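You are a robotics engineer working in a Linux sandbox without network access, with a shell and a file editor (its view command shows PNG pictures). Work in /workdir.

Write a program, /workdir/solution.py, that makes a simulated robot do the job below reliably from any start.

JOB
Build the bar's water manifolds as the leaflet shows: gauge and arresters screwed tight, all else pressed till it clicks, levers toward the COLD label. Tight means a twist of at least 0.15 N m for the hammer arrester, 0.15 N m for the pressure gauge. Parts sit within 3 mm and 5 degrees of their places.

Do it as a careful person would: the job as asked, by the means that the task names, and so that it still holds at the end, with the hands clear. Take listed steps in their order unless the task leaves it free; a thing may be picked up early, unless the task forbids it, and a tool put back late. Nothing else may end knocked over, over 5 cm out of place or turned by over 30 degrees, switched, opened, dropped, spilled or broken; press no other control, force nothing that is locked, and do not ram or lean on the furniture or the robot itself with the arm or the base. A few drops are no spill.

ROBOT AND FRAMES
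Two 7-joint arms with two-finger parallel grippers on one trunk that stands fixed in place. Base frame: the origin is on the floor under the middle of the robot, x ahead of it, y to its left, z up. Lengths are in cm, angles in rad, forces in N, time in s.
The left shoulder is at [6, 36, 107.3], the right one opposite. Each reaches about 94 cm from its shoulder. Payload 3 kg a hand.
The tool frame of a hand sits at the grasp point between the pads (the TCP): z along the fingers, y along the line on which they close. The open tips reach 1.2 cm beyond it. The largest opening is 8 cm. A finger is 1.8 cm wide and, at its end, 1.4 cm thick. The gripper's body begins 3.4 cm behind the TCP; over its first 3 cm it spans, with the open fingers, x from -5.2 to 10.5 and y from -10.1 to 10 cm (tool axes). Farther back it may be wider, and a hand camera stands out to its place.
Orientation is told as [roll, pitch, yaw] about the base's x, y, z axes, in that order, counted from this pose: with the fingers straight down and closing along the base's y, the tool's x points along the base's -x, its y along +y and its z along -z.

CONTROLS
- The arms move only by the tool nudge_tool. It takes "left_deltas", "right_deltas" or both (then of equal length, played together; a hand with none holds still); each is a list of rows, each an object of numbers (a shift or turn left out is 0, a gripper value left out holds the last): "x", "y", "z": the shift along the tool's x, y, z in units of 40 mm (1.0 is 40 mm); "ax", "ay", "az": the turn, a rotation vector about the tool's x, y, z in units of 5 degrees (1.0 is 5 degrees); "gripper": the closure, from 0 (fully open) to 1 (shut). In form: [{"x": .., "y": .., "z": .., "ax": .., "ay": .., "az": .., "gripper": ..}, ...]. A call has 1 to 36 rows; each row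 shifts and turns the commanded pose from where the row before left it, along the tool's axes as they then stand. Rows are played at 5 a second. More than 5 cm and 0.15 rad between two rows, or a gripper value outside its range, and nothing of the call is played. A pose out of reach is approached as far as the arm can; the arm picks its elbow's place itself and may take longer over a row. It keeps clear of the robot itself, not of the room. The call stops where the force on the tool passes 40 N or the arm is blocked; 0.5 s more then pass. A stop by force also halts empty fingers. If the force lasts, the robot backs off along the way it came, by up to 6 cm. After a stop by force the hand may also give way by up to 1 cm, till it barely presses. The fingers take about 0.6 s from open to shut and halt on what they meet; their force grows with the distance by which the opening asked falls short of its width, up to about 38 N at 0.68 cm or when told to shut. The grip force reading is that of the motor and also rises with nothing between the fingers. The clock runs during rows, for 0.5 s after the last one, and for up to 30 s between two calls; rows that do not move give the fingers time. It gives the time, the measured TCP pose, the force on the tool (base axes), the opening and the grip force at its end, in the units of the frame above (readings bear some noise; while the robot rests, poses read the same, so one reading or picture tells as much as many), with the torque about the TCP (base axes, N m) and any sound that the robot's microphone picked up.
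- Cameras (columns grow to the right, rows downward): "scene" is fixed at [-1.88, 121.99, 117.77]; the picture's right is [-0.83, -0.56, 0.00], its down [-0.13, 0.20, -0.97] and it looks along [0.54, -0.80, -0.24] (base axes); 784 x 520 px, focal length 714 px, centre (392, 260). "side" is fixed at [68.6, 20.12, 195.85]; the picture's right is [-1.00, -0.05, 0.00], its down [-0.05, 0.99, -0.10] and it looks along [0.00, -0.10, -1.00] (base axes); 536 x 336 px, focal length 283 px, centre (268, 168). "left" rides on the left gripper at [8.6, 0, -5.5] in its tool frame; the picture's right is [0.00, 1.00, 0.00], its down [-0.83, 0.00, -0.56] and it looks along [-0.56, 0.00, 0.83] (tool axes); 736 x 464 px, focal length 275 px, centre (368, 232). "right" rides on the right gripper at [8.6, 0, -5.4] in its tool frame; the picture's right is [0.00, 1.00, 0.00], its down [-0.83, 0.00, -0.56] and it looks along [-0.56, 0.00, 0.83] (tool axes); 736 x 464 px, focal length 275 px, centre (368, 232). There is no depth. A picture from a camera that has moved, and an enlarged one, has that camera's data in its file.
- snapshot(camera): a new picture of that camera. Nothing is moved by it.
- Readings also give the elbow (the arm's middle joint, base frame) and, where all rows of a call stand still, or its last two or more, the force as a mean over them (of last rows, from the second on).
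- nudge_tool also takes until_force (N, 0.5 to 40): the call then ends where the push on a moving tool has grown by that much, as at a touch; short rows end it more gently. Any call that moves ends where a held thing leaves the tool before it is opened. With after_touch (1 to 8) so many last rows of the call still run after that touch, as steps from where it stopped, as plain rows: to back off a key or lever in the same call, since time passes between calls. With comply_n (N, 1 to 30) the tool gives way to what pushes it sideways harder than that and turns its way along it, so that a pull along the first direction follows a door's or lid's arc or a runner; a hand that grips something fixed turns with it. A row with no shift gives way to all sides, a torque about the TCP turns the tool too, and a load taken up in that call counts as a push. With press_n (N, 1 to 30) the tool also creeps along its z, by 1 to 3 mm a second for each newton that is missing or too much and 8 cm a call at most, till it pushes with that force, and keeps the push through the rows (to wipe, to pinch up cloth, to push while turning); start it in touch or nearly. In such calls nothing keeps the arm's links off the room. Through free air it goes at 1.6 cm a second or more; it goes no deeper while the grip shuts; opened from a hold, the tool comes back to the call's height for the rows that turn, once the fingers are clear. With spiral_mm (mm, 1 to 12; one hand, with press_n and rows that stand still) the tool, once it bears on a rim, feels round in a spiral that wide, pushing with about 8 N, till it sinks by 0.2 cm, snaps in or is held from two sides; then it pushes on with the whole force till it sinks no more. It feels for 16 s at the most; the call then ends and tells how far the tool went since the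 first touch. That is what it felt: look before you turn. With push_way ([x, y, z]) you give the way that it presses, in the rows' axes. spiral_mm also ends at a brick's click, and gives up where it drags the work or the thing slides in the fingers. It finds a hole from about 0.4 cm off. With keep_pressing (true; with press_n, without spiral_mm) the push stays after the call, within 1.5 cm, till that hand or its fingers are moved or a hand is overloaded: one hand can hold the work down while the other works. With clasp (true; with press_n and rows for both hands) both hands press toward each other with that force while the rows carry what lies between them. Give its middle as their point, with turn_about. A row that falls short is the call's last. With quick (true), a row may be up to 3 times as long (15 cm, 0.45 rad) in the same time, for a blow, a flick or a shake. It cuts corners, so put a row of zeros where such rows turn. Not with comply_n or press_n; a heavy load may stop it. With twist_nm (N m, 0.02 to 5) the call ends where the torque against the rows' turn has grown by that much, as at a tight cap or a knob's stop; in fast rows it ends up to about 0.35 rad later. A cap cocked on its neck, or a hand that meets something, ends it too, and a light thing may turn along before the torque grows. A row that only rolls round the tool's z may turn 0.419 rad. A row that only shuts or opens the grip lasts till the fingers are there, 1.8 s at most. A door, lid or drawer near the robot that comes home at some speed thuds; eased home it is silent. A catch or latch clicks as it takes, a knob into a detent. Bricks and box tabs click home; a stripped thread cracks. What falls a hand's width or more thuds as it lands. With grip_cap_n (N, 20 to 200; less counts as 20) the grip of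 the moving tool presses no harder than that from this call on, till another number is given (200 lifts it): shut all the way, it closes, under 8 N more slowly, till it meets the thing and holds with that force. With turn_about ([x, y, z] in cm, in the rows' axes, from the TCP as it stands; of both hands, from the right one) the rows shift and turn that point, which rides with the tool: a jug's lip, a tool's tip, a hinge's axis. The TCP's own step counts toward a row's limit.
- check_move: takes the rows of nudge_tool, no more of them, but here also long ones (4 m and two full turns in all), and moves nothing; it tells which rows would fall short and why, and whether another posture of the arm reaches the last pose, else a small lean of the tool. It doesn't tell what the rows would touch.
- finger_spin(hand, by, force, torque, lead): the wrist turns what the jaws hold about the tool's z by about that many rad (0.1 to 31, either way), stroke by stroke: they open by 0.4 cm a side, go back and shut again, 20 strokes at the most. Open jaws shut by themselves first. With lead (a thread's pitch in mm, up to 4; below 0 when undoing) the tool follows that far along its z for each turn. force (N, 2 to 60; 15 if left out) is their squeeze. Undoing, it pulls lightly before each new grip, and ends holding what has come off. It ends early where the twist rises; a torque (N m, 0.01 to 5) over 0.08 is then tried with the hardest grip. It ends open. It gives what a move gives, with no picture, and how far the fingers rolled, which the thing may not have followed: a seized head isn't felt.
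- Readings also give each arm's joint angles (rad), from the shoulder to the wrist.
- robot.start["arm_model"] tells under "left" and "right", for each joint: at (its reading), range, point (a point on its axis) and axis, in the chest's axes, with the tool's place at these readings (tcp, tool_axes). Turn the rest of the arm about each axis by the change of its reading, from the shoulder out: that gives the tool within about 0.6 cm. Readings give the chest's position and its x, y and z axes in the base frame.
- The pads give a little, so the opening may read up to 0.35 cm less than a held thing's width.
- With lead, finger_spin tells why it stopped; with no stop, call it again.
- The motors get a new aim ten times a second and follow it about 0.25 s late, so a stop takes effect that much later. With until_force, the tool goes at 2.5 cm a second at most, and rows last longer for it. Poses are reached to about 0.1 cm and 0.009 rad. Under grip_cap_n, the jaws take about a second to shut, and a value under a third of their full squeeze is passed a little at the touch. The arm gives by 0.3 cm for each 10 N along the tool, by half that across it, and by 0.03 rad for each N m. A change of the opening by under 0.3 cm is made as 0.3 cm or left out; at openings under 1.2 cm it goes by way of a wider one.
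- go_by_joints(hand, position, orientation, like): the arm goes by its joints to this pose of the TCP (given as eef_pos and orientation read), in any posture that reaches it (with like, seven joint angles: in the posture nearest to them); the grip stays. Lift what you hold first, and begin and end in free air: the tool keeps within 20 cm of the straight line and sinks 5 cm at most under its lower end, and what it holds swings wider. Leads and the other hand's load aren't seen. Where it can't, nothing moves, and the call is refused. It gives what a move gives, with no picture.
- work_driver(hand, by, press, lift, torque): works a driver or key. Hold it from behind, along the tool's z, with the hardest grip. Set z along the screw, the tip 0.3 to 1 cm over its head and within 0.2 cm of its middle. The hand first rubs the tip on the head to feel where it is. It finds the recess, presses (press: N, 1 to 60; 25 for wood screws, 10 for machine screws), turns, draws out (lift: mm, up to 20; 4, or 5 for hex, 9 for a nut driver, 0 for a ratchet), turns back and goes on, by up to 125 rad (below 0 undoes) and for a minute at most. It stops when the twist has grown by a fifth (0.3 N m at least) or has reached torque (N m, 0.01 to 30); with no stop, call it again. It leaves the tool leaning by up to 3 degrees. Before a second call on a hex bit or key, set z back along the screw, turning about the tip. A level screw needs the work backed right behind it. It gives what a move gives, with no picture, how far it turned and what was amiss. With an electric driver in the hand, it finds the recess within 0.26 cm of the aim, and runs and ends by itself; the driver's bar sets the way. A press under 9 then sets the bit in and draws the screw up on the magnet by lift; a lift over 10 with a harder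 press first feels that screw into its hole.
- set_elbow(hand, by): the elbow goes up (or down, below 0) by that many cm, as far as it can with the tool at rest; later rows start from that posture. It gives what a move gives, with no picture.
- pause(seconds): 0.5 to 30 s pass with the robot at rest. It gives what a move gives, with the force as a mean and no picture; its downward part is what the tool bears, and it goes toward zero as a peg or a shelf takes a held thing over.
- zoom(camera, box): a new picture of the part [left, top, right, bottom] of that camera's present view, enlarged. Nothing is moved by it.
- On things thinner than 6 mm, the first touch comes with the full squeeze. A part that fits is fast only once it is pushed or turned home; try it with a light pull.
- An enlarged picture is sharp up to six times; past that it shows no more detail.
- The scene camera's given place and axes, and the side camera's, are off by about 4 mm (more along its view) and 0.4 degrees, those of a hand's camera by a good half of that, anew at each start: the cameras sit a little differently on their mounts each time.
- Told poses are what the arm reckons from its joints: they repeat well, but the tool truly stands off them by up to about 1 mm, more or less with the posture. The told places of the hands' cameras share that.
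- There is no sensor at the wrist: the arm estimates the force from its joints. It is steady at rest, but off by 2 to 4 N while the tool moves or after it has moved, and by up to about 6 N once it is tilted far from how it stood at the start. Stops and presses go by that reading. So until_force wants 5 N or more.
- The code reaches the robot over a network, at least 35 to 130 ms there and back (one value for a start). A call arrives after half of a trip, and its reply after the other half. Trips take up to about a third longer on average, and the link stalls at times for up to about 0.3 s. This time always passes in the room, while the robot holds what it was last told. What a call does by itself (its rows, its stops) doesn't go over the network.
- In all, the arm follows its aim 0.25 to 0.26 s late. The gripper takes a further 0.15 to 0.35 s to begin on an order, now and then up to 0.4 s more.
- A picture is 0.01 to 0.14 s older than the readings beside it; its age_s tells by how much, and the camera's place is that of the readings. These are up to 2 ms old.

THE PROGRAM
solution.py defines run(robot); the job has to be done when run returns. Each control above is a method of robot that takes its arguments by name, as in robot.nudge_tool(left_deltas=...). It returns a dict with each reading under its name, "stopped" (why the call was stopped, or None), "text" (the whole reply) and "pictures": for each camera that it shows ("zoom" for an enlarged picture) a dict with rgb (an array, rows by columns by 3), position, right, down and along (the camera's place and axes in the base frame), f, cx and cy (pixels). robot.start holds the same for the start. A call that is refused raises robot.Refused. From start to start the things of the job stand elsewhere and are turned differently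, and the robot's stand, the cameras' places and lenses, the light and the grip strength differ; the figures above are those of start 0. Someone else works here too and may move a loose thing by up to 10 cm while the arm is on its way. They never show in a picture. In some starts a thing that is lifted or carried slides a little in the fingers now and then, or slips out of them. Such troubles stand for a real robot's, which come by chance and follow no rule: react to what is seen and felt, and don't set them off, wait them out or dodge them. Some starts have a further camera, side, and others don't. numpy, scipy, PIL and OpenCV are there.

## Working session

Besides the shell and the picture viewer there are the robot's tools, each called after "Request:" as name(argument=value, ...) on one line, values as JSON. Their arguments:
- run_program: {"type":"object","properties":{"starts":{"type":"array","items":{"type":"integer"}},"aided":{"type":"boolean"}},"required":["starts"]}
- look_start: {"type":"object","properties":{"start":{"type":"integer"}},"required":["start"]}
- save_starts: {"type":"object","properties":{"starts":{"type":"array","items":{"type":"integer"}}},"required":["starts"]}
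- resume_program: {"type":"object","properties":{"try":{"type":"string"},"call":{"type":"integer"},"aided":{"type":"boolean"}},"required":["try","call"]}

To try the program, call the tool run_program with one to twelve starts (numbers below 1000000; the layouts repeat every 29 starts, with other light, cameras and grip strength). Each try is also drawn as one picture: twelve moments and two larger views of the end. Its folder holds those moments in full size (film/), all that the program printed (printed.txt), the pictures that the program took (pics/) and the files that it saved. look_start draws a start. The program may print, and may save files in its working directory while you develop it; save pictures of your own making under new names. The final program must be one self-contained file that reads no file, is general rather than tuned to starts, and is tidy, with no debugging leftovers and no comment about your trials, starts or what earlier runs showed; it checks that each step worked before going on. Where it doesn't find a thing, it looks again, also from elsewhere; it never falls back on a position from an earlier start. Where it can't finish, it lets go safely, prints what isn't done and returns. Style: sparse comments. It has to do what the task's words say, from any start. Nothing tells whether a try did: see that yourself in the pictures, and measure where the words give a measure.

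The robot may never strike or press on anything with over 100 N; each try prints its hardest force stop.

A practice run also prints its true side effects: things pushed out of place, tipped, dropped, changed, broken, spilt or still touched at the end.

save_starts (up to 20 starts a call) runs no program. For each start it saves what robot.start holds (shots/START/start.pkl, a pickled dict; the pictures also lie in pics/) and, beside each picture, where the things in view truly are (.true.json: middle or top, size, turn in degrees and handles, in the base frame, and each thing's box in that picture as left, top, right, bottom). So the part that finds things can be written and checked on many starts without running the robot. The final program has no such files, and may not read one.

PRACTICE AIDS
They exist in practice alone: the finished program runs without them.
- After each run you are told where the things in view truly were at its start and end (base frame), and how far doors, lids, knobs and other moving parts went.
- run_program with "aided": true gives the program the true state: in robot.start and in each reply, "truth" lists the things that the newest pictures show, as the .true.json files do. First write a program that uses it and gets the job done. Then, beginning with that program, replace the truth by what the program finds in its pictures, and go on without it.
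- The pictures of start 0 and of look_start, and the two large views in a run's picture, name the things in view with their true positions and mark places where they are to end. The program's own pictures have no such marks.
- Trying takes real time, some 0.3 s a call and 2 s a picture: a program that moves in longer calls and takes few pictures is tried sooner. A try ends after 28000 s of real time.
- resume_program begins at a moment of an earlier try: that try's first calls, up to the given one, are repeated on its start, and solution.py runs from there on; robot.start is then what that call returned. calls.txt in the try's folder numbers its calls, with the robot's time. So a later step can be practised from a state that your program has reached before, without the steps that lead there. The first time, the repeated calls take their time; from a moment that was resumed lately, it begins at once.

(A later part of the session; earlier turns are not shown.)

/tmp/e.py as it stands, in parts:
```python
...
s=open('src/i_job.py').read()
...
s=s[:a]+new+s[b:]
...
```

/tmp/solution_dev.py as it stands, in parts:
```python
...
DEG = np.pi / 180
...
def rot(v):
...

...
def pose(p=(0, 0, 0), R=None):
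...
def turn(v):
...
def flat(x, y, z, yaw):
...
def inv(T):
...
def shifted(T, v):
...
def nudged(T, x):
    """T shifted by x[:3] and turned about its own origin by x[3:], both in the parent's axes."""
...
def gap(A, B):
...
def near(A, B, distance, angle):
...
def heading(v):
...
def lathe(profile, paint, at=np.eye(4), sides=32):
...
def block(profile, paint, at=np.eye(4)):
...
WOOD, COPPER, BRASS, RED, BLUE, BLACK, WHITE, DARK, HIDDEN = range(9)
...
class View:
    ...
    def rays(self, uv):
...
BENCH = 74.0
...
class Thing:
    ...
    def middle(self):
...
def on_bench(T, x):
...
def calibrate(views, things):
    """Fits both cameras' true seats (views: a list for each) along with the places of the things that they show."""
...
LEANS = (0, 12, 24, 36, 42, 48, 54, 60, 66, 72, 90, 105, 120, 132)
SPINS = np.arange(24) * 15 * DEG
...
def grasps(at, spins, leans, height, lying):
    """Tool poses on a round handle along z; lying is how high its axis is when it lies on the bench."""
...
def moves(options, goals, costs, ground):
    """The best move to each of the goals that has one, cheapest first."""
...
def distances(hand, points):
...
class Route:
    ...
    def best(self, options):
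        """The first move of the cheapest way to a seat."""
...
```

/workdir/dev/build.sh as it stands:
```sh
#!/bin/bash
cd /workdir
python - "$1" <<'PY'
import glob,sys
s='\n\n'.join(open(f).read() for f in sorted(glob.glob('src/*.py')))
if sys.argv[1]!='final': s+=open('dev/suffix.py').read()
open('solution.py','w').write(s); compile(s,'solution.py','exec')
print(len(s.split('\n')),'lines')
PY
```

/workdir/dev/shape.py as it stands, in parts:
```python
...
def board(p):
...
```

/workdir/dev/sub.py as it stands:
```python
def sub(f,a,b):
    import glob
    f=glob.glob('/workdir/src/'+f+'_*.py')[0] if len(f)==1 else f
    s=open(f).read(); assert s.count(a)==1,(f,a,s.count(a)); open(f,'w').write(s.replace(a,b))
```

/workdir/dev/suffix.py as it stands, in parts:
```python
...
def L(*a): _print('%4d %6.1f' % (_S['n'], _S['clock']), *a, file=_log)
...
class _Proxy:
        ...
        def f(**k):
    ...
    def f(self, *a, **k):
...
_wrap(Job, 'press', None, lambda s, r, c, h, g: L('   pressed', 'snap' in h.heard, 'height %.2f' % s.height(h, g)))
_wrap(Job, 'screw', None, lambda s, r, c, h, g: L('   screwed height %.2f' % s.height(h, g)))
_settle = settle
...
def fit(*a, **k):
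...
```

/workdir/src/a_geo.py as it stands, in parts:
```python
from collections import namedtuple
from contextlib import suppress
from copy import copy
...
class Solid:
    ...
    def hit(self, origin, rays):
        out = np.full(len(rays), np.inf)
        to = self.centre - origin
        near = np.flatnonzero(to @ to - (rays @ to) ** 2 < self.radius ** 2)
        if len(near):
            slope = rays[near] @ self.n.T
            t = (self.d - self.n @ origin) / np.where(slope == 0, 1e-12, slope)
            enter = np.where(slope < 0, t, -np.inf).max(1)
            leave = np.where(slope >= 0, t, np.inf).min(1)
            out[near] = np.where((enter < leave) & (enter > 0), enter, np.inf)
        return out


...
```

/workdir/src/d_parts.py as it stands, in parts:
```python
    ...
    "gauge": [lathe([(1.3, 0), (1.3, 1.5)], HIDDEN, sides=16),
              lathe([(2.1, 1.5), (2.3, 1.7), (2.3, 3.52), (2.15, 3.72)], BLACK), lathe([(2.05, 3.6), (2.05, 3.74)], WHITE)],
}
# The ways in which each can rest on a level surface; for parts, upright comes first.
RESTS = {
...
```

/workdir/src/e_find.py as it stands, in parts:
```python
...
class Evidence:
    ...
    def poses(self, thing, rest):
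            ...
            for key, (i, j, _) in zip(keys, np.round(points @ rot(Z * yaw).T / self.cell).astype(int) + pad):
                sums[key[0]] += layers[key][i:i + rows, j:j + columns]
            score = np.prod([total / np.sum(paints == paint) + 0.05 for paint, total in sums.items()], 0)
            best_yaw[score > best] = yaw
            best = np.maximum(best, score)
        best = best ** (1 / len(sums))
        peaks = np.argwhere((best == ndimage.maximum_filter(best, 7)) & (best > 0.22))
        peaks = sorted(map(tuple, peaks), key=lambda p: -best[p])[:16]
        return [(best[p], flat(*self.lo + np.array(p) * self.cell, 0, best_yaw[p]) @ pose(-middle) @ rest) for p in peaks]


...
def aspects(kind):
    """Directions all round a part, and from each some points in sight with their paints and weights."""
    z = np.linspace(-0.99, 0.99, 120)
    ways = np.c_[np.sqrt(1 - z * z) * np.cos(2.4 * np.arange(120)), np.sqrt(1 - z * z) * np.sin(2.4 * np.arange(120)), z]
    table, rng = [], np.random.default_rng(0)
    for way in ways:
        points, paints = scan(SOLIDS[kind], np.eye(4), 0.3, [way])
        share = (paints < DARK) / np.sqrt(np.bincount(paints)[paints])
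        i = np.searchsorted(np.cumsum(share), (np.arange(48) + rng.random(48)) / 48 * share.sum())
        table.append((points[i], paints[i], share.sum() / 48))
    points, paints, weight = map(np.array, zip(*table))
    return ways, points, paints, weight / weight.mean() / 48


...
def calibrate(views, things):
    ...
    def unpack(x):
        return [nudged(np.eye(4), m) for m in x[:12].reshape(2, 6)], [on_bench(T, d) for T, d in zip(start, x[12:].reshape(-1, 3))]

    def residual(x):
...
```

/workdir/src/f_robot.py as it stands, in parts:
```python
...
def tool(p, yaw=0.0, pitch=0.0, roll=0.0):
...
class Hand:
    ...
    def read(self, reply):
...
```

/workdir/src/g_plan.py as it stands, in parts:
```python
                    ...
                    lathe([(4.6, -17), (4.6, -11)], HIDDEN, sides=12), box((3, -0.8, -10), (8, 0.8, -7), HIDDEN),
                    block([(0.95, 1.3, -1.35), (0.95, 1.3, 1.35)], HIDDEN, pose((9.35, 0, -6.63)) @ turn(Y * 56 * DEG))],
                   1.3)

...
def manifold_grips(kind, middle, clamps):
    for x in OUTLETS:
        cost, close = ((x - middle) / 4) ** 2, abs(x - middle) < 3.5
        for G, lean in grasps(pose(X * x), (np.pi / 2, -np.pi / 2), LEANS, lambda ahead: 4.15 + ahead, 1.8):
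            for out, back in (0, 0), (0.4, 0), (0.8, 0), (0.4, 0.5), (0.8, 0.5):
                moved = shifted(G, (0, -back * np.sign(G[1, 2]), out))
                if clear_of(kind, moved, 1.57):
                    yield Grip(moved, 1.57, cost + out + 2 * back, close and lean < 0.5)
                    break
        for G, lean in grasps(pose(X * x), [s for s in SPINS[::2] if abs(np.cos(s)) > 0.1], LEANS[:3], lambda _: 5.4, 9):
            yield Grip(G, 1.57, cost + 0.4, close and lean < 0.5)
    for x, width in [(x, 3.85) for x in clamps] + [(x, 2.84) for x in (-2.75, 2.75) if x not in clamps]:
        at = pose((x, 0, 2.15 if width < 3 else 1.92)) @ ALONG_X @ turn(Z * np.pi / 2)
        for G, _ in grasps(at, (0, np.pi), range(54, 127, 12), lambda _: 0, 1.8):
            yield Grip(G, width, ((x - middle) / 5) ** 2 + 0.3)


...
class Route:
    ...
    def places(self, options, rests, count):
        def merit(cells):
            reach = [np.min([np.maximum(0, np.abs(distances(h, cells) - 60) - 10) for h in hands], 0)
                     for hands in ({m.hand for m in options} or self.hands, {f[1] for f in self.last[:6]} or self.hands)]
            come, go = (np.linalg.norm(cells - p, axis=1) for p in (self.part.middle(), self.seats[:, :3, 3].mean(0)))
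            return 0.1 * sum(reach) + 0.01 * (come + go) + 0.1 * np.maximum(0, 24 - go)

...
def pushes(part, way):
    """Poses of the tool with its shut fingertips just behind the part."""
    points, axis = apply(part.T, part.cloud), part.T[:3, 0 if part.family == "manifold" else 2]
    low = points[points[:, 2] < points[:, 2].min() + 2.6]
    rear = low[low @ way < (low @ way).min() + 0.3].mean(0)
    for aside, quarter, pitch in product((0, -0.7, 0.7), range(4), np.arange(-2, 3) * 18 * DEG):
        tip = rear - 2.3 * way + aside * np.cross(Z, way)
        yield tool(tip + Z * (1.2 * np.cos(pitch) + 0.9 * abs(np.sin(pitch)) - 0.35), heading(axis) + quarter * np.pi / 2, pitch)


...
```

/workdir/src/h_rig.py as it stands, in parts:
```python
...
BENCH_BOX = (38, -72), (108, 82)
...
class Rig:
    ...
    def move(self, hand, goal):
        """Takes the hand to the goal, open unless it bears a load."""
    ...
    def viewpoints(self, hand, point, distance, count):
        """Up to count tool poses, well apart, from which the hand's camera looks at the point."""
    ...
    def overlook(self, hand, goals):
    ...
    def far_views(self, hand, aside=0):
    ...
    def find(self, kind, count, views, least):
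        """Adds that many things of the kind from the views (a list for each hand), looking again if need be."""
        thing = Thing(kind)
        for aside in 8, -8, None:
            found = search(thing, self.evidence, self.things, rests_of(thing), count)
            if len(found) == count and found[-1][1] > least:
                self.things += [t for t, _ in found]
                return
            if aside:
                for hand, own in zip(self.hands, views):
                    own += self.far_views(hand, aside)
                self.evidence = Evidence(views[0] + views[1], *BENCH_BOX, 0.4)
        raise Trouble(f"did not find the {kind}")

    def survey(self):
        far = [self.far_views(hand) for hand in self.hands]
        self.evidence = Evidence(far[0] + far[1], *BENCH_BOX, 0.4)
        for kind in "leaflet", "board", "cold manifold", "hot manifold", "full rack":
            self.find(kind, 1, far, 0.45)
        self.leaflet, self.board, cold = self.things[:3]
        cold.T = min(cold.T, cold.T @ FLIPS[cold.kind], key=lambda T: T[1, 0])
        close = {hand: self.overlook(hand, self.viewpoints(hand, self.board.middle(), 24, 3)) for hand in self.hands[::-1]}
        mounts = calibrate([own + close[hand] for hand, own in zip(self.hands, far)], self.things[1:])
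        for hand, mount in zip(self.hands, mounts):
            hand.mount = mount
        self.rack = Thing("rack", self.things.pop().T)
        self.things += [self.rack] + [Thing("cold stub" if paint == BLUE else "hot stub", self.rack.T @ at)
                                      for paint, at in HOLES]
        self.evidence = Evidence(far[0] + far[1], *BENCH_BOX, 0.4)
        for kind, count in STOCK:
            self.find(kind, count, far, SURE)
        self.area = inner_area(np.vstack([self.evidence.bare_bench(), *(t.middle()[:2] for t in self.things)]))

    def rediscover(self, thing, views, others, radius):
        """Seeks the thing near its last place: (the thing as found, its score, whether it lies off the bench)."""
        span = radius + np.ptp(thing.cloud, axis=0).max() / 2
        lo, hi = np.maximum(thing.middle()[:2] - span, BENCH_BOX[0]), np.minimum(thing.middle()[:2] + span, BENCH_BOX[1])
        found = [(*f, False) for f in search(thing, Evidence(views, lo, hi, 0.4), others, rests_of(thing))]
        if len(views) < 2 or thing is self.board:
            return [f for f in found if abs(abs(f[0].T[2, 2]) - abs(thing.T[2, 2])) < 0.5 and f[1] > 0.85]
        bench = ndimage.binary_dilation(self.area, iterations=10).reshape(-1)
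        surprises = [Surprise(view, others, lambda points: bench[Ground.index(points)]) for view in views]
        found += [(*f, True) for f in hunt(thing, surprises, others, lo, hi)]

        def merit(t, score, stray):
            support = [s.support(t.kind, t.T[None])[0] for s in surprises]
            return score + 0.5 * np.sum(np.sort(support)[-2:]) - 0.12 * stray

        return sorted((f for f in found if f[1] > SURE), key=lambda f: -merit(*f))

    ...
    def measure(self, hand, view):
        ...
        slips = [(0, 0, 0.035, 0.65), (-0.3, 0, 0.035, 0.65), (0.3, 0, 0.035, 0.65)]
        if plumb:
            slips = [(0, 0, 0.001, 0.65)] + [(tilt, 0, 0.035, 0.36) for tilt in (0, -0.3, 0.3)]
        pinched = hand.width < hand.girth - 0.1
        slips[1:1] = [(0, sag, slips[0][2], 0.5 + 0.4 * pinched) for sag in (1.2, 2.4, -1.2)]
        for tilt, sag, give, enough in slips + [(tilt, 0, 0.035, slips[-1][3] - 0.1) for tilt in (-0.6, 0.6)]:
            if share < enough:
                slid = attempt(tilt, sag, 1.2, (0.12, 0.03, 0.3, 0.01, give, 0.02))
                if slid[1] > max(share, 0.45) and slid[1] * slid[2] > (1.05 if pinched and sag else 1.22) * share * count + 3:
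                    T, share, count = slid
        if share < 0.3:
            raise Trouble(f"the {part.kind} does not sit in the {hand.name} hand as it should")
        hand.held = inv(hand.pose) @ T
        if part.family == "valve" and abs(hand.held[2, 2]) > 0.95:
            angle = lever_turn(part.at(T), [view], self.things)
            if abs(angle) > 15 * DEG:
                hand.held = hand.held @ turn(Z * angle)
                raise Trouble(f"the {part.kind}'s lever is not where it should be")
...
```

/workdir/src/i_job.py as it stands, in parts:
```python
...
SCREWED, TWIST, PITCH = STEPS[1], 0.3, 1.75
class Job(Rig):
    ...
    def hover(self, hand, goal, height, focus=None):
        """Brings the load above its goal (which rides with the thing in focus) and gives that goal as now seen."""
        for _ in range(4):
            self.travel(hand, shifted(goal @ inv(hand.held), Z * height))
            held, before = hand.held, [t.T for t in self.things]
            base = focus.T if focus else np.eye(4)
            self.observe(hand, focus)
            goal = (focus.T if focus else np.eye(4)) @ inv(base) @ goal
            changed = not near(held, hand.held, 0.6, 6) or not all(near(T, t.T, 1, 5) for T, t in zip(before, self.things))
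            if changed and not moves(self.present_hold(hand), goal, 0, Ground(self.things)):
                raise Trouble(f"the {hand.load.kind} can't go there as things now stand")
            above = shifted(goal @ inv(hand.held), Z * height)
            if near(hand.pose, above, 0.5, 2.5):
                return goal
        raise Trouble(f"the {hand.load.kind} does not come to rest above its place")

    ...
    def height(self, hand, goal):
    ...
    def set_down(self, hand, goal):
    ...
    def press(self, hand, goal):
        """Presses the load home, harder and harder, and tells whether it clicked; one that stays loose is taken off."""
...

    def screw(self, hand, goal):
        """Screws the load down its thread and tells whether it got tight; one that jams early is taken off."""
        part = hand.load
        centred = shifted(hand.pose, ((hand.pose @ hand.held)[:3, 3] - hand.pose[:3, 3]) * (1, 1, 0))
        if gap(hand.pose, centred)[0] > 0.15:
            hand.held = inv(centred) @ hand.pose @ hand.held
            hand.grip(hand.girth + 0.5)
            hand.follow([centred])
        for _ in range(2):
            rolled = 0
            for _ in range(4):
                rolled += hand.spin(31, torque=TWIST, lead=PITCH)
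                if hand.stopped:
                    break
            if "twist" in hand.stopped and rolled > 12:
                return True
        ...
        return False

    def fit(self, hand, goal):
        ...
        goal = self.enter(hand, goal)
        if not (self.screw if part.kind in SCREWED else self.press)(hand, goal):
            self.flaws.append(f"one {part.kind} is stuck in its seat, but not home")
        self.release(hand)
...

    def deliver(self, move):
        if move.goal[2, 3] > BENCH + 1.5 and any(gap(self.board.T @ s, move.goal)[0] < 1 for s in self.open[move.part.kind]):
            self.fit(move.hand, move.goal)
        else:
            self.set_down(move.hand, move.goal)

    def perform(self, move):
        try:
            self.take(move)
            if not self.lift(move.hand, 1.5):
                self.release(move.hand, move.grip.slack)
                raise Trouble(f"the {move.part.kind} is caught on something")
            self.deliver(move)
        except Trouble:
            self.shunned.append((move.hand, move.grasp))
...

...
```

```bash
cd /workdir; cat > /tmp/ed.py <<'E'
exec(open('/workdir/dev/sub.py').read())
sub('i','''    def deliver(self, move):
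        if move.goal[2, 3] > BENCH + 1.5 and any(gap(self.board.T @ s, move.goal)[0] < 1 for s in self.open[move.part.kind]):
            self.fit(move.hand, move.goal)
        else:
            self.set_down(move.hand, move.goal)

    def perform(self, move):
        try:
''','''    def perform(self, move):
        on_board = inv(self.board.T) @ move.goal
        try:
''')
sub('i','''            self.deliver(move)
''','''            if any(gap(seat, on_board)[0] < 1 for seat in self.open[move.part.kind]):
                self.fit(move.hand, self.board.T @ on_board)
            else:
                self.set_down(move.hand, move.goal)
''')
sub('i','def screw(self, hand, goal):','def screw(self, hand):')
sub('i','''        if not (self.screw if part.kind in SCREWED else self.press)(hand, goal):
''','''        if not (self.screw(hand) if part.kind in SCREWED else self.press(hand, goal)):
''')
sub('/workdir/dev/suffix.py','''lambda s, r, c, h, g: L('   screwed height %.2f' % s.height(h, g))''','''lambda s, r, c, h: L('   screwed', r, 'height %.2f' % ((h.pose @ h.held)[2, 3] - 80.4))''')
sub('i','''            changed = not near(held, hand.held, 0.6, 6) or not all(near(T, t.T, 1, 5) for T, t in zip(before, self.things))
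            if changed and not moves(''','''            same = near(held, hand.held, 0.6, 6) and all(near(T, t.T, 1, 5) for T, t in zip(before, self.things))
            if not same and not moves(''')
sub('d','''              lathe([(2.1, 1.5), (2.3, 1.7), (2.3, 3.52), (2.15, 3.72)], BLACK), lathe([(2.05, 3.6), (2.05, 3.74)], WHITE)],
''','''              lathe([(2.1, 1.5), (2.3, 1.7), (2.3, 3.52), (2.15, 3.72)], BLACK),
              lathe([(2.05, 3.6), (2.05, 3.74)], WHITE)],
''')
sub('e','''        return [(best[p], flat(*self.lo + np.array(p) * self.cell, 0, best_yaw[p]) @ pose(-middle) @ rest) for p in peaks]
''','''        centred = shifted(rest, -middle)
        return [(best[p], flat(*self.lo + np.array(p) * self.cell, 0, best_yaw[p]) @ centred) for p in peaks]
''')
sub('e','''    z = np.linspace(-0.99, 0.99, 120)
    ways = np.c_[np.sqrt(1 - z * z) * np.cos(2.4 * np.arange(120)), np.sqrt(1 - z * z) * np.sin(2.4 * np.arange(120)), z]
''','''    z, spin = np.linspace(-0.99, 0.99, 120), 2.4 * np.arange(120)
    ways = np.c_[np.sqrt(1 - z * z) * np.cos(spin), np.sqrt(1 - z * z) * np.sin(spin), z]
''')
sub('e','''        return [nudged(np.eye(4), m) for m in x[:12].reshape(2, 6)], [on_bench(T, d) for T, d in zip(start, x[12:].reshape(-1, 3))]
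''','''        return ([nudged(np.eye(4), m) for m in x[:12].reshape(2, 6)],
                [on_bench(T, d) for T, d in zip(start, x[12:].reshape(-1, 3))])
''')
sub('g','''                    block([(0.95, 1.3, -1.35), (0.95, 1.3, 1.35)], HIDDEN, pose((9.35, 0, -6.63)) @ turn(Y * 56 * DEG))],
                   1.3)''','''                    block([(0.95, 1.3, -1.35), (0.95, 1.3, 1.35)], HIDDEN, pose((9.35, 0, -6.63), rot(Y * 56 * DEG)))],
                   1.3)''')
sub('g','''        for G, lean in grasps(pose(X * x), [s for s in SPINS[::2] if abs(np.cos(s)) > 0.1], LEANS[:3], lambda _: 5.4, 9):
''','''        spins = [s for s in SPINS[::2] if abs(np.cos(s)) > 0.1]
        for G, lean in grasps(pose(X * x), spins, LEANS[:3], lambda _: 5.4, 9):
''')
sub('g','''            come, go = (np.linalg.norm(cells - p, axis=1) for p in (self.part.middle(), self.seats[:, :3, 3].mean(0)))
''','''            come, go = (np.linalg.norm(cells - p, axis=1) for p in (self.part.middle(), self.seats[:, :3, 3].mean(0)))
''')
sub('g','''            reach = [np.min([np.maximum(0, np.abs(distances(h, cells) - 60) - 10) for h in hands], 0)
                     for hands in ({m.hand for m in options} or self.hands, {f[1] for f in self.last[:6]} or self.hands)]
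''','''            reach = [np.min([np.maximum(0, np.abs(distances(h, cells) - 60) - 10) for h in hands or self.hands], 0)
                     for hands in ({m.hand for m in options}, {f[1] for f in self.last[:6]})]
''')
sub('g','''        yield tool(tip + Z * (1.2 * np.cos(pitch) + 0.9 * abs(np.sin(pitch)) - 0.35), heading(axis) + quarter * np.pi / 2, pitch)
''','''        lift = 1.2 * np.cos(pitch) + 0.9 * abs(np.sin(pitch)) - 0.35
        yield tool(tip + Z * lift, heading(axis) + quarter * np.pi / 2, pitch)
''')
sub('h','''        close = {hand: self.overlook(hand, self.viewpoints(hand, self.board.middle(), 24, 3)) for hand in self.hands[::-1]}
        mounts = calibrate([own + close[hand] for hand, own in zip(self.hands, far)], self.things[1:])
''','''        close = {h: self.overlook(h, self.viewpoints(h, self.board.middle(), 24, 3)) for h in self.hands[::-1]}
        mounts = calibrate([own + close[hand] for hand, own in zip(self.hands, far)], self.things[1:])
''')
sub('h','''        span = radius + np.ptp(thing.cloud, axis=0).max() / 2
        lo, hi = np.maximum(thing.middle()[:2] - span, BENCH_BOX[0]), np.minimum(thing.middle()[:2] + span, BENCH_BOX[1])
''','''        span, middle = radius + np.ptp(thing.cloud, axis=0).max() / 2, thing.middle()[:2]
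        lo, hi = np.maximum(middle - span, BENCH_BOX[0]), np.minimum(middle + span, BENCH_BOX[1])
''')
sub('h','''                if slid[1] > max(share, 0.45) and slid[1] * slid[2] > (1.05 if pinched and sag else 1.22) * share * count + 3:
''','''                margin = 1.05 if pinched and sag else 1.22
                if slid[1] > max(share, 0.45) and slid[1] * slid[2] > margin * share * count + 3:
''')
sub('h','''                for hand, own in zip(self.hands, views):
                    own += self.far_views(hand, aside)
''','''                for hand, own in zip(self.hands, views):
                    own.extend(self.far_views(hand, aside))
''')
sub('a','''from collections import namedtuple
''','''"""Builds the bar's two water manifolds with two arms and their hand cameras.

The parts are found by fitting solid models to the pictures. A planner picks the hand, the grip and any
regrasp on the bench; each part is then pressed till it clicks, or screwed till it is tight.
"""
from collections import namedtuple
''')
sub('a','''        near = np.flatnonzero(to @ to - (rays @ to) ** 2 < self.radius ** 2)
        if len(near):
            slope = rays[near] @ self.n.T
''','''        close = np.flatnonzero(to @ to - (rays @ to) ** 2 < self.radius ** 2)
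        if len(close):
            slope = rays[close] @ self.n.T
''')
sub('a','out[near] =','out[close] =')
E
python /tmp/ed.py;  awk 'length>120{print FILENAME":"FNR": "length}' src/*.py; dev/build.sh; cp -r src /tmp/src_036; python dev/t_sim.py 3 | cut -c1-200
```

```text
2152 lines
3 moves 28 19s DONE | r:hv= 30>30 lay 8.1, l:hm 30>60 up 5.8, r:aa 48>42 up 3.6, r:aa 30>60 up 4.7, l:cv 42>48 up 3.4, l:cv 42>48 up 4.0, r:hv 42>48 up 3.3, l:hv 42>48 up 3.6, l:hv 24>66 up 6.9, l:cv 
```

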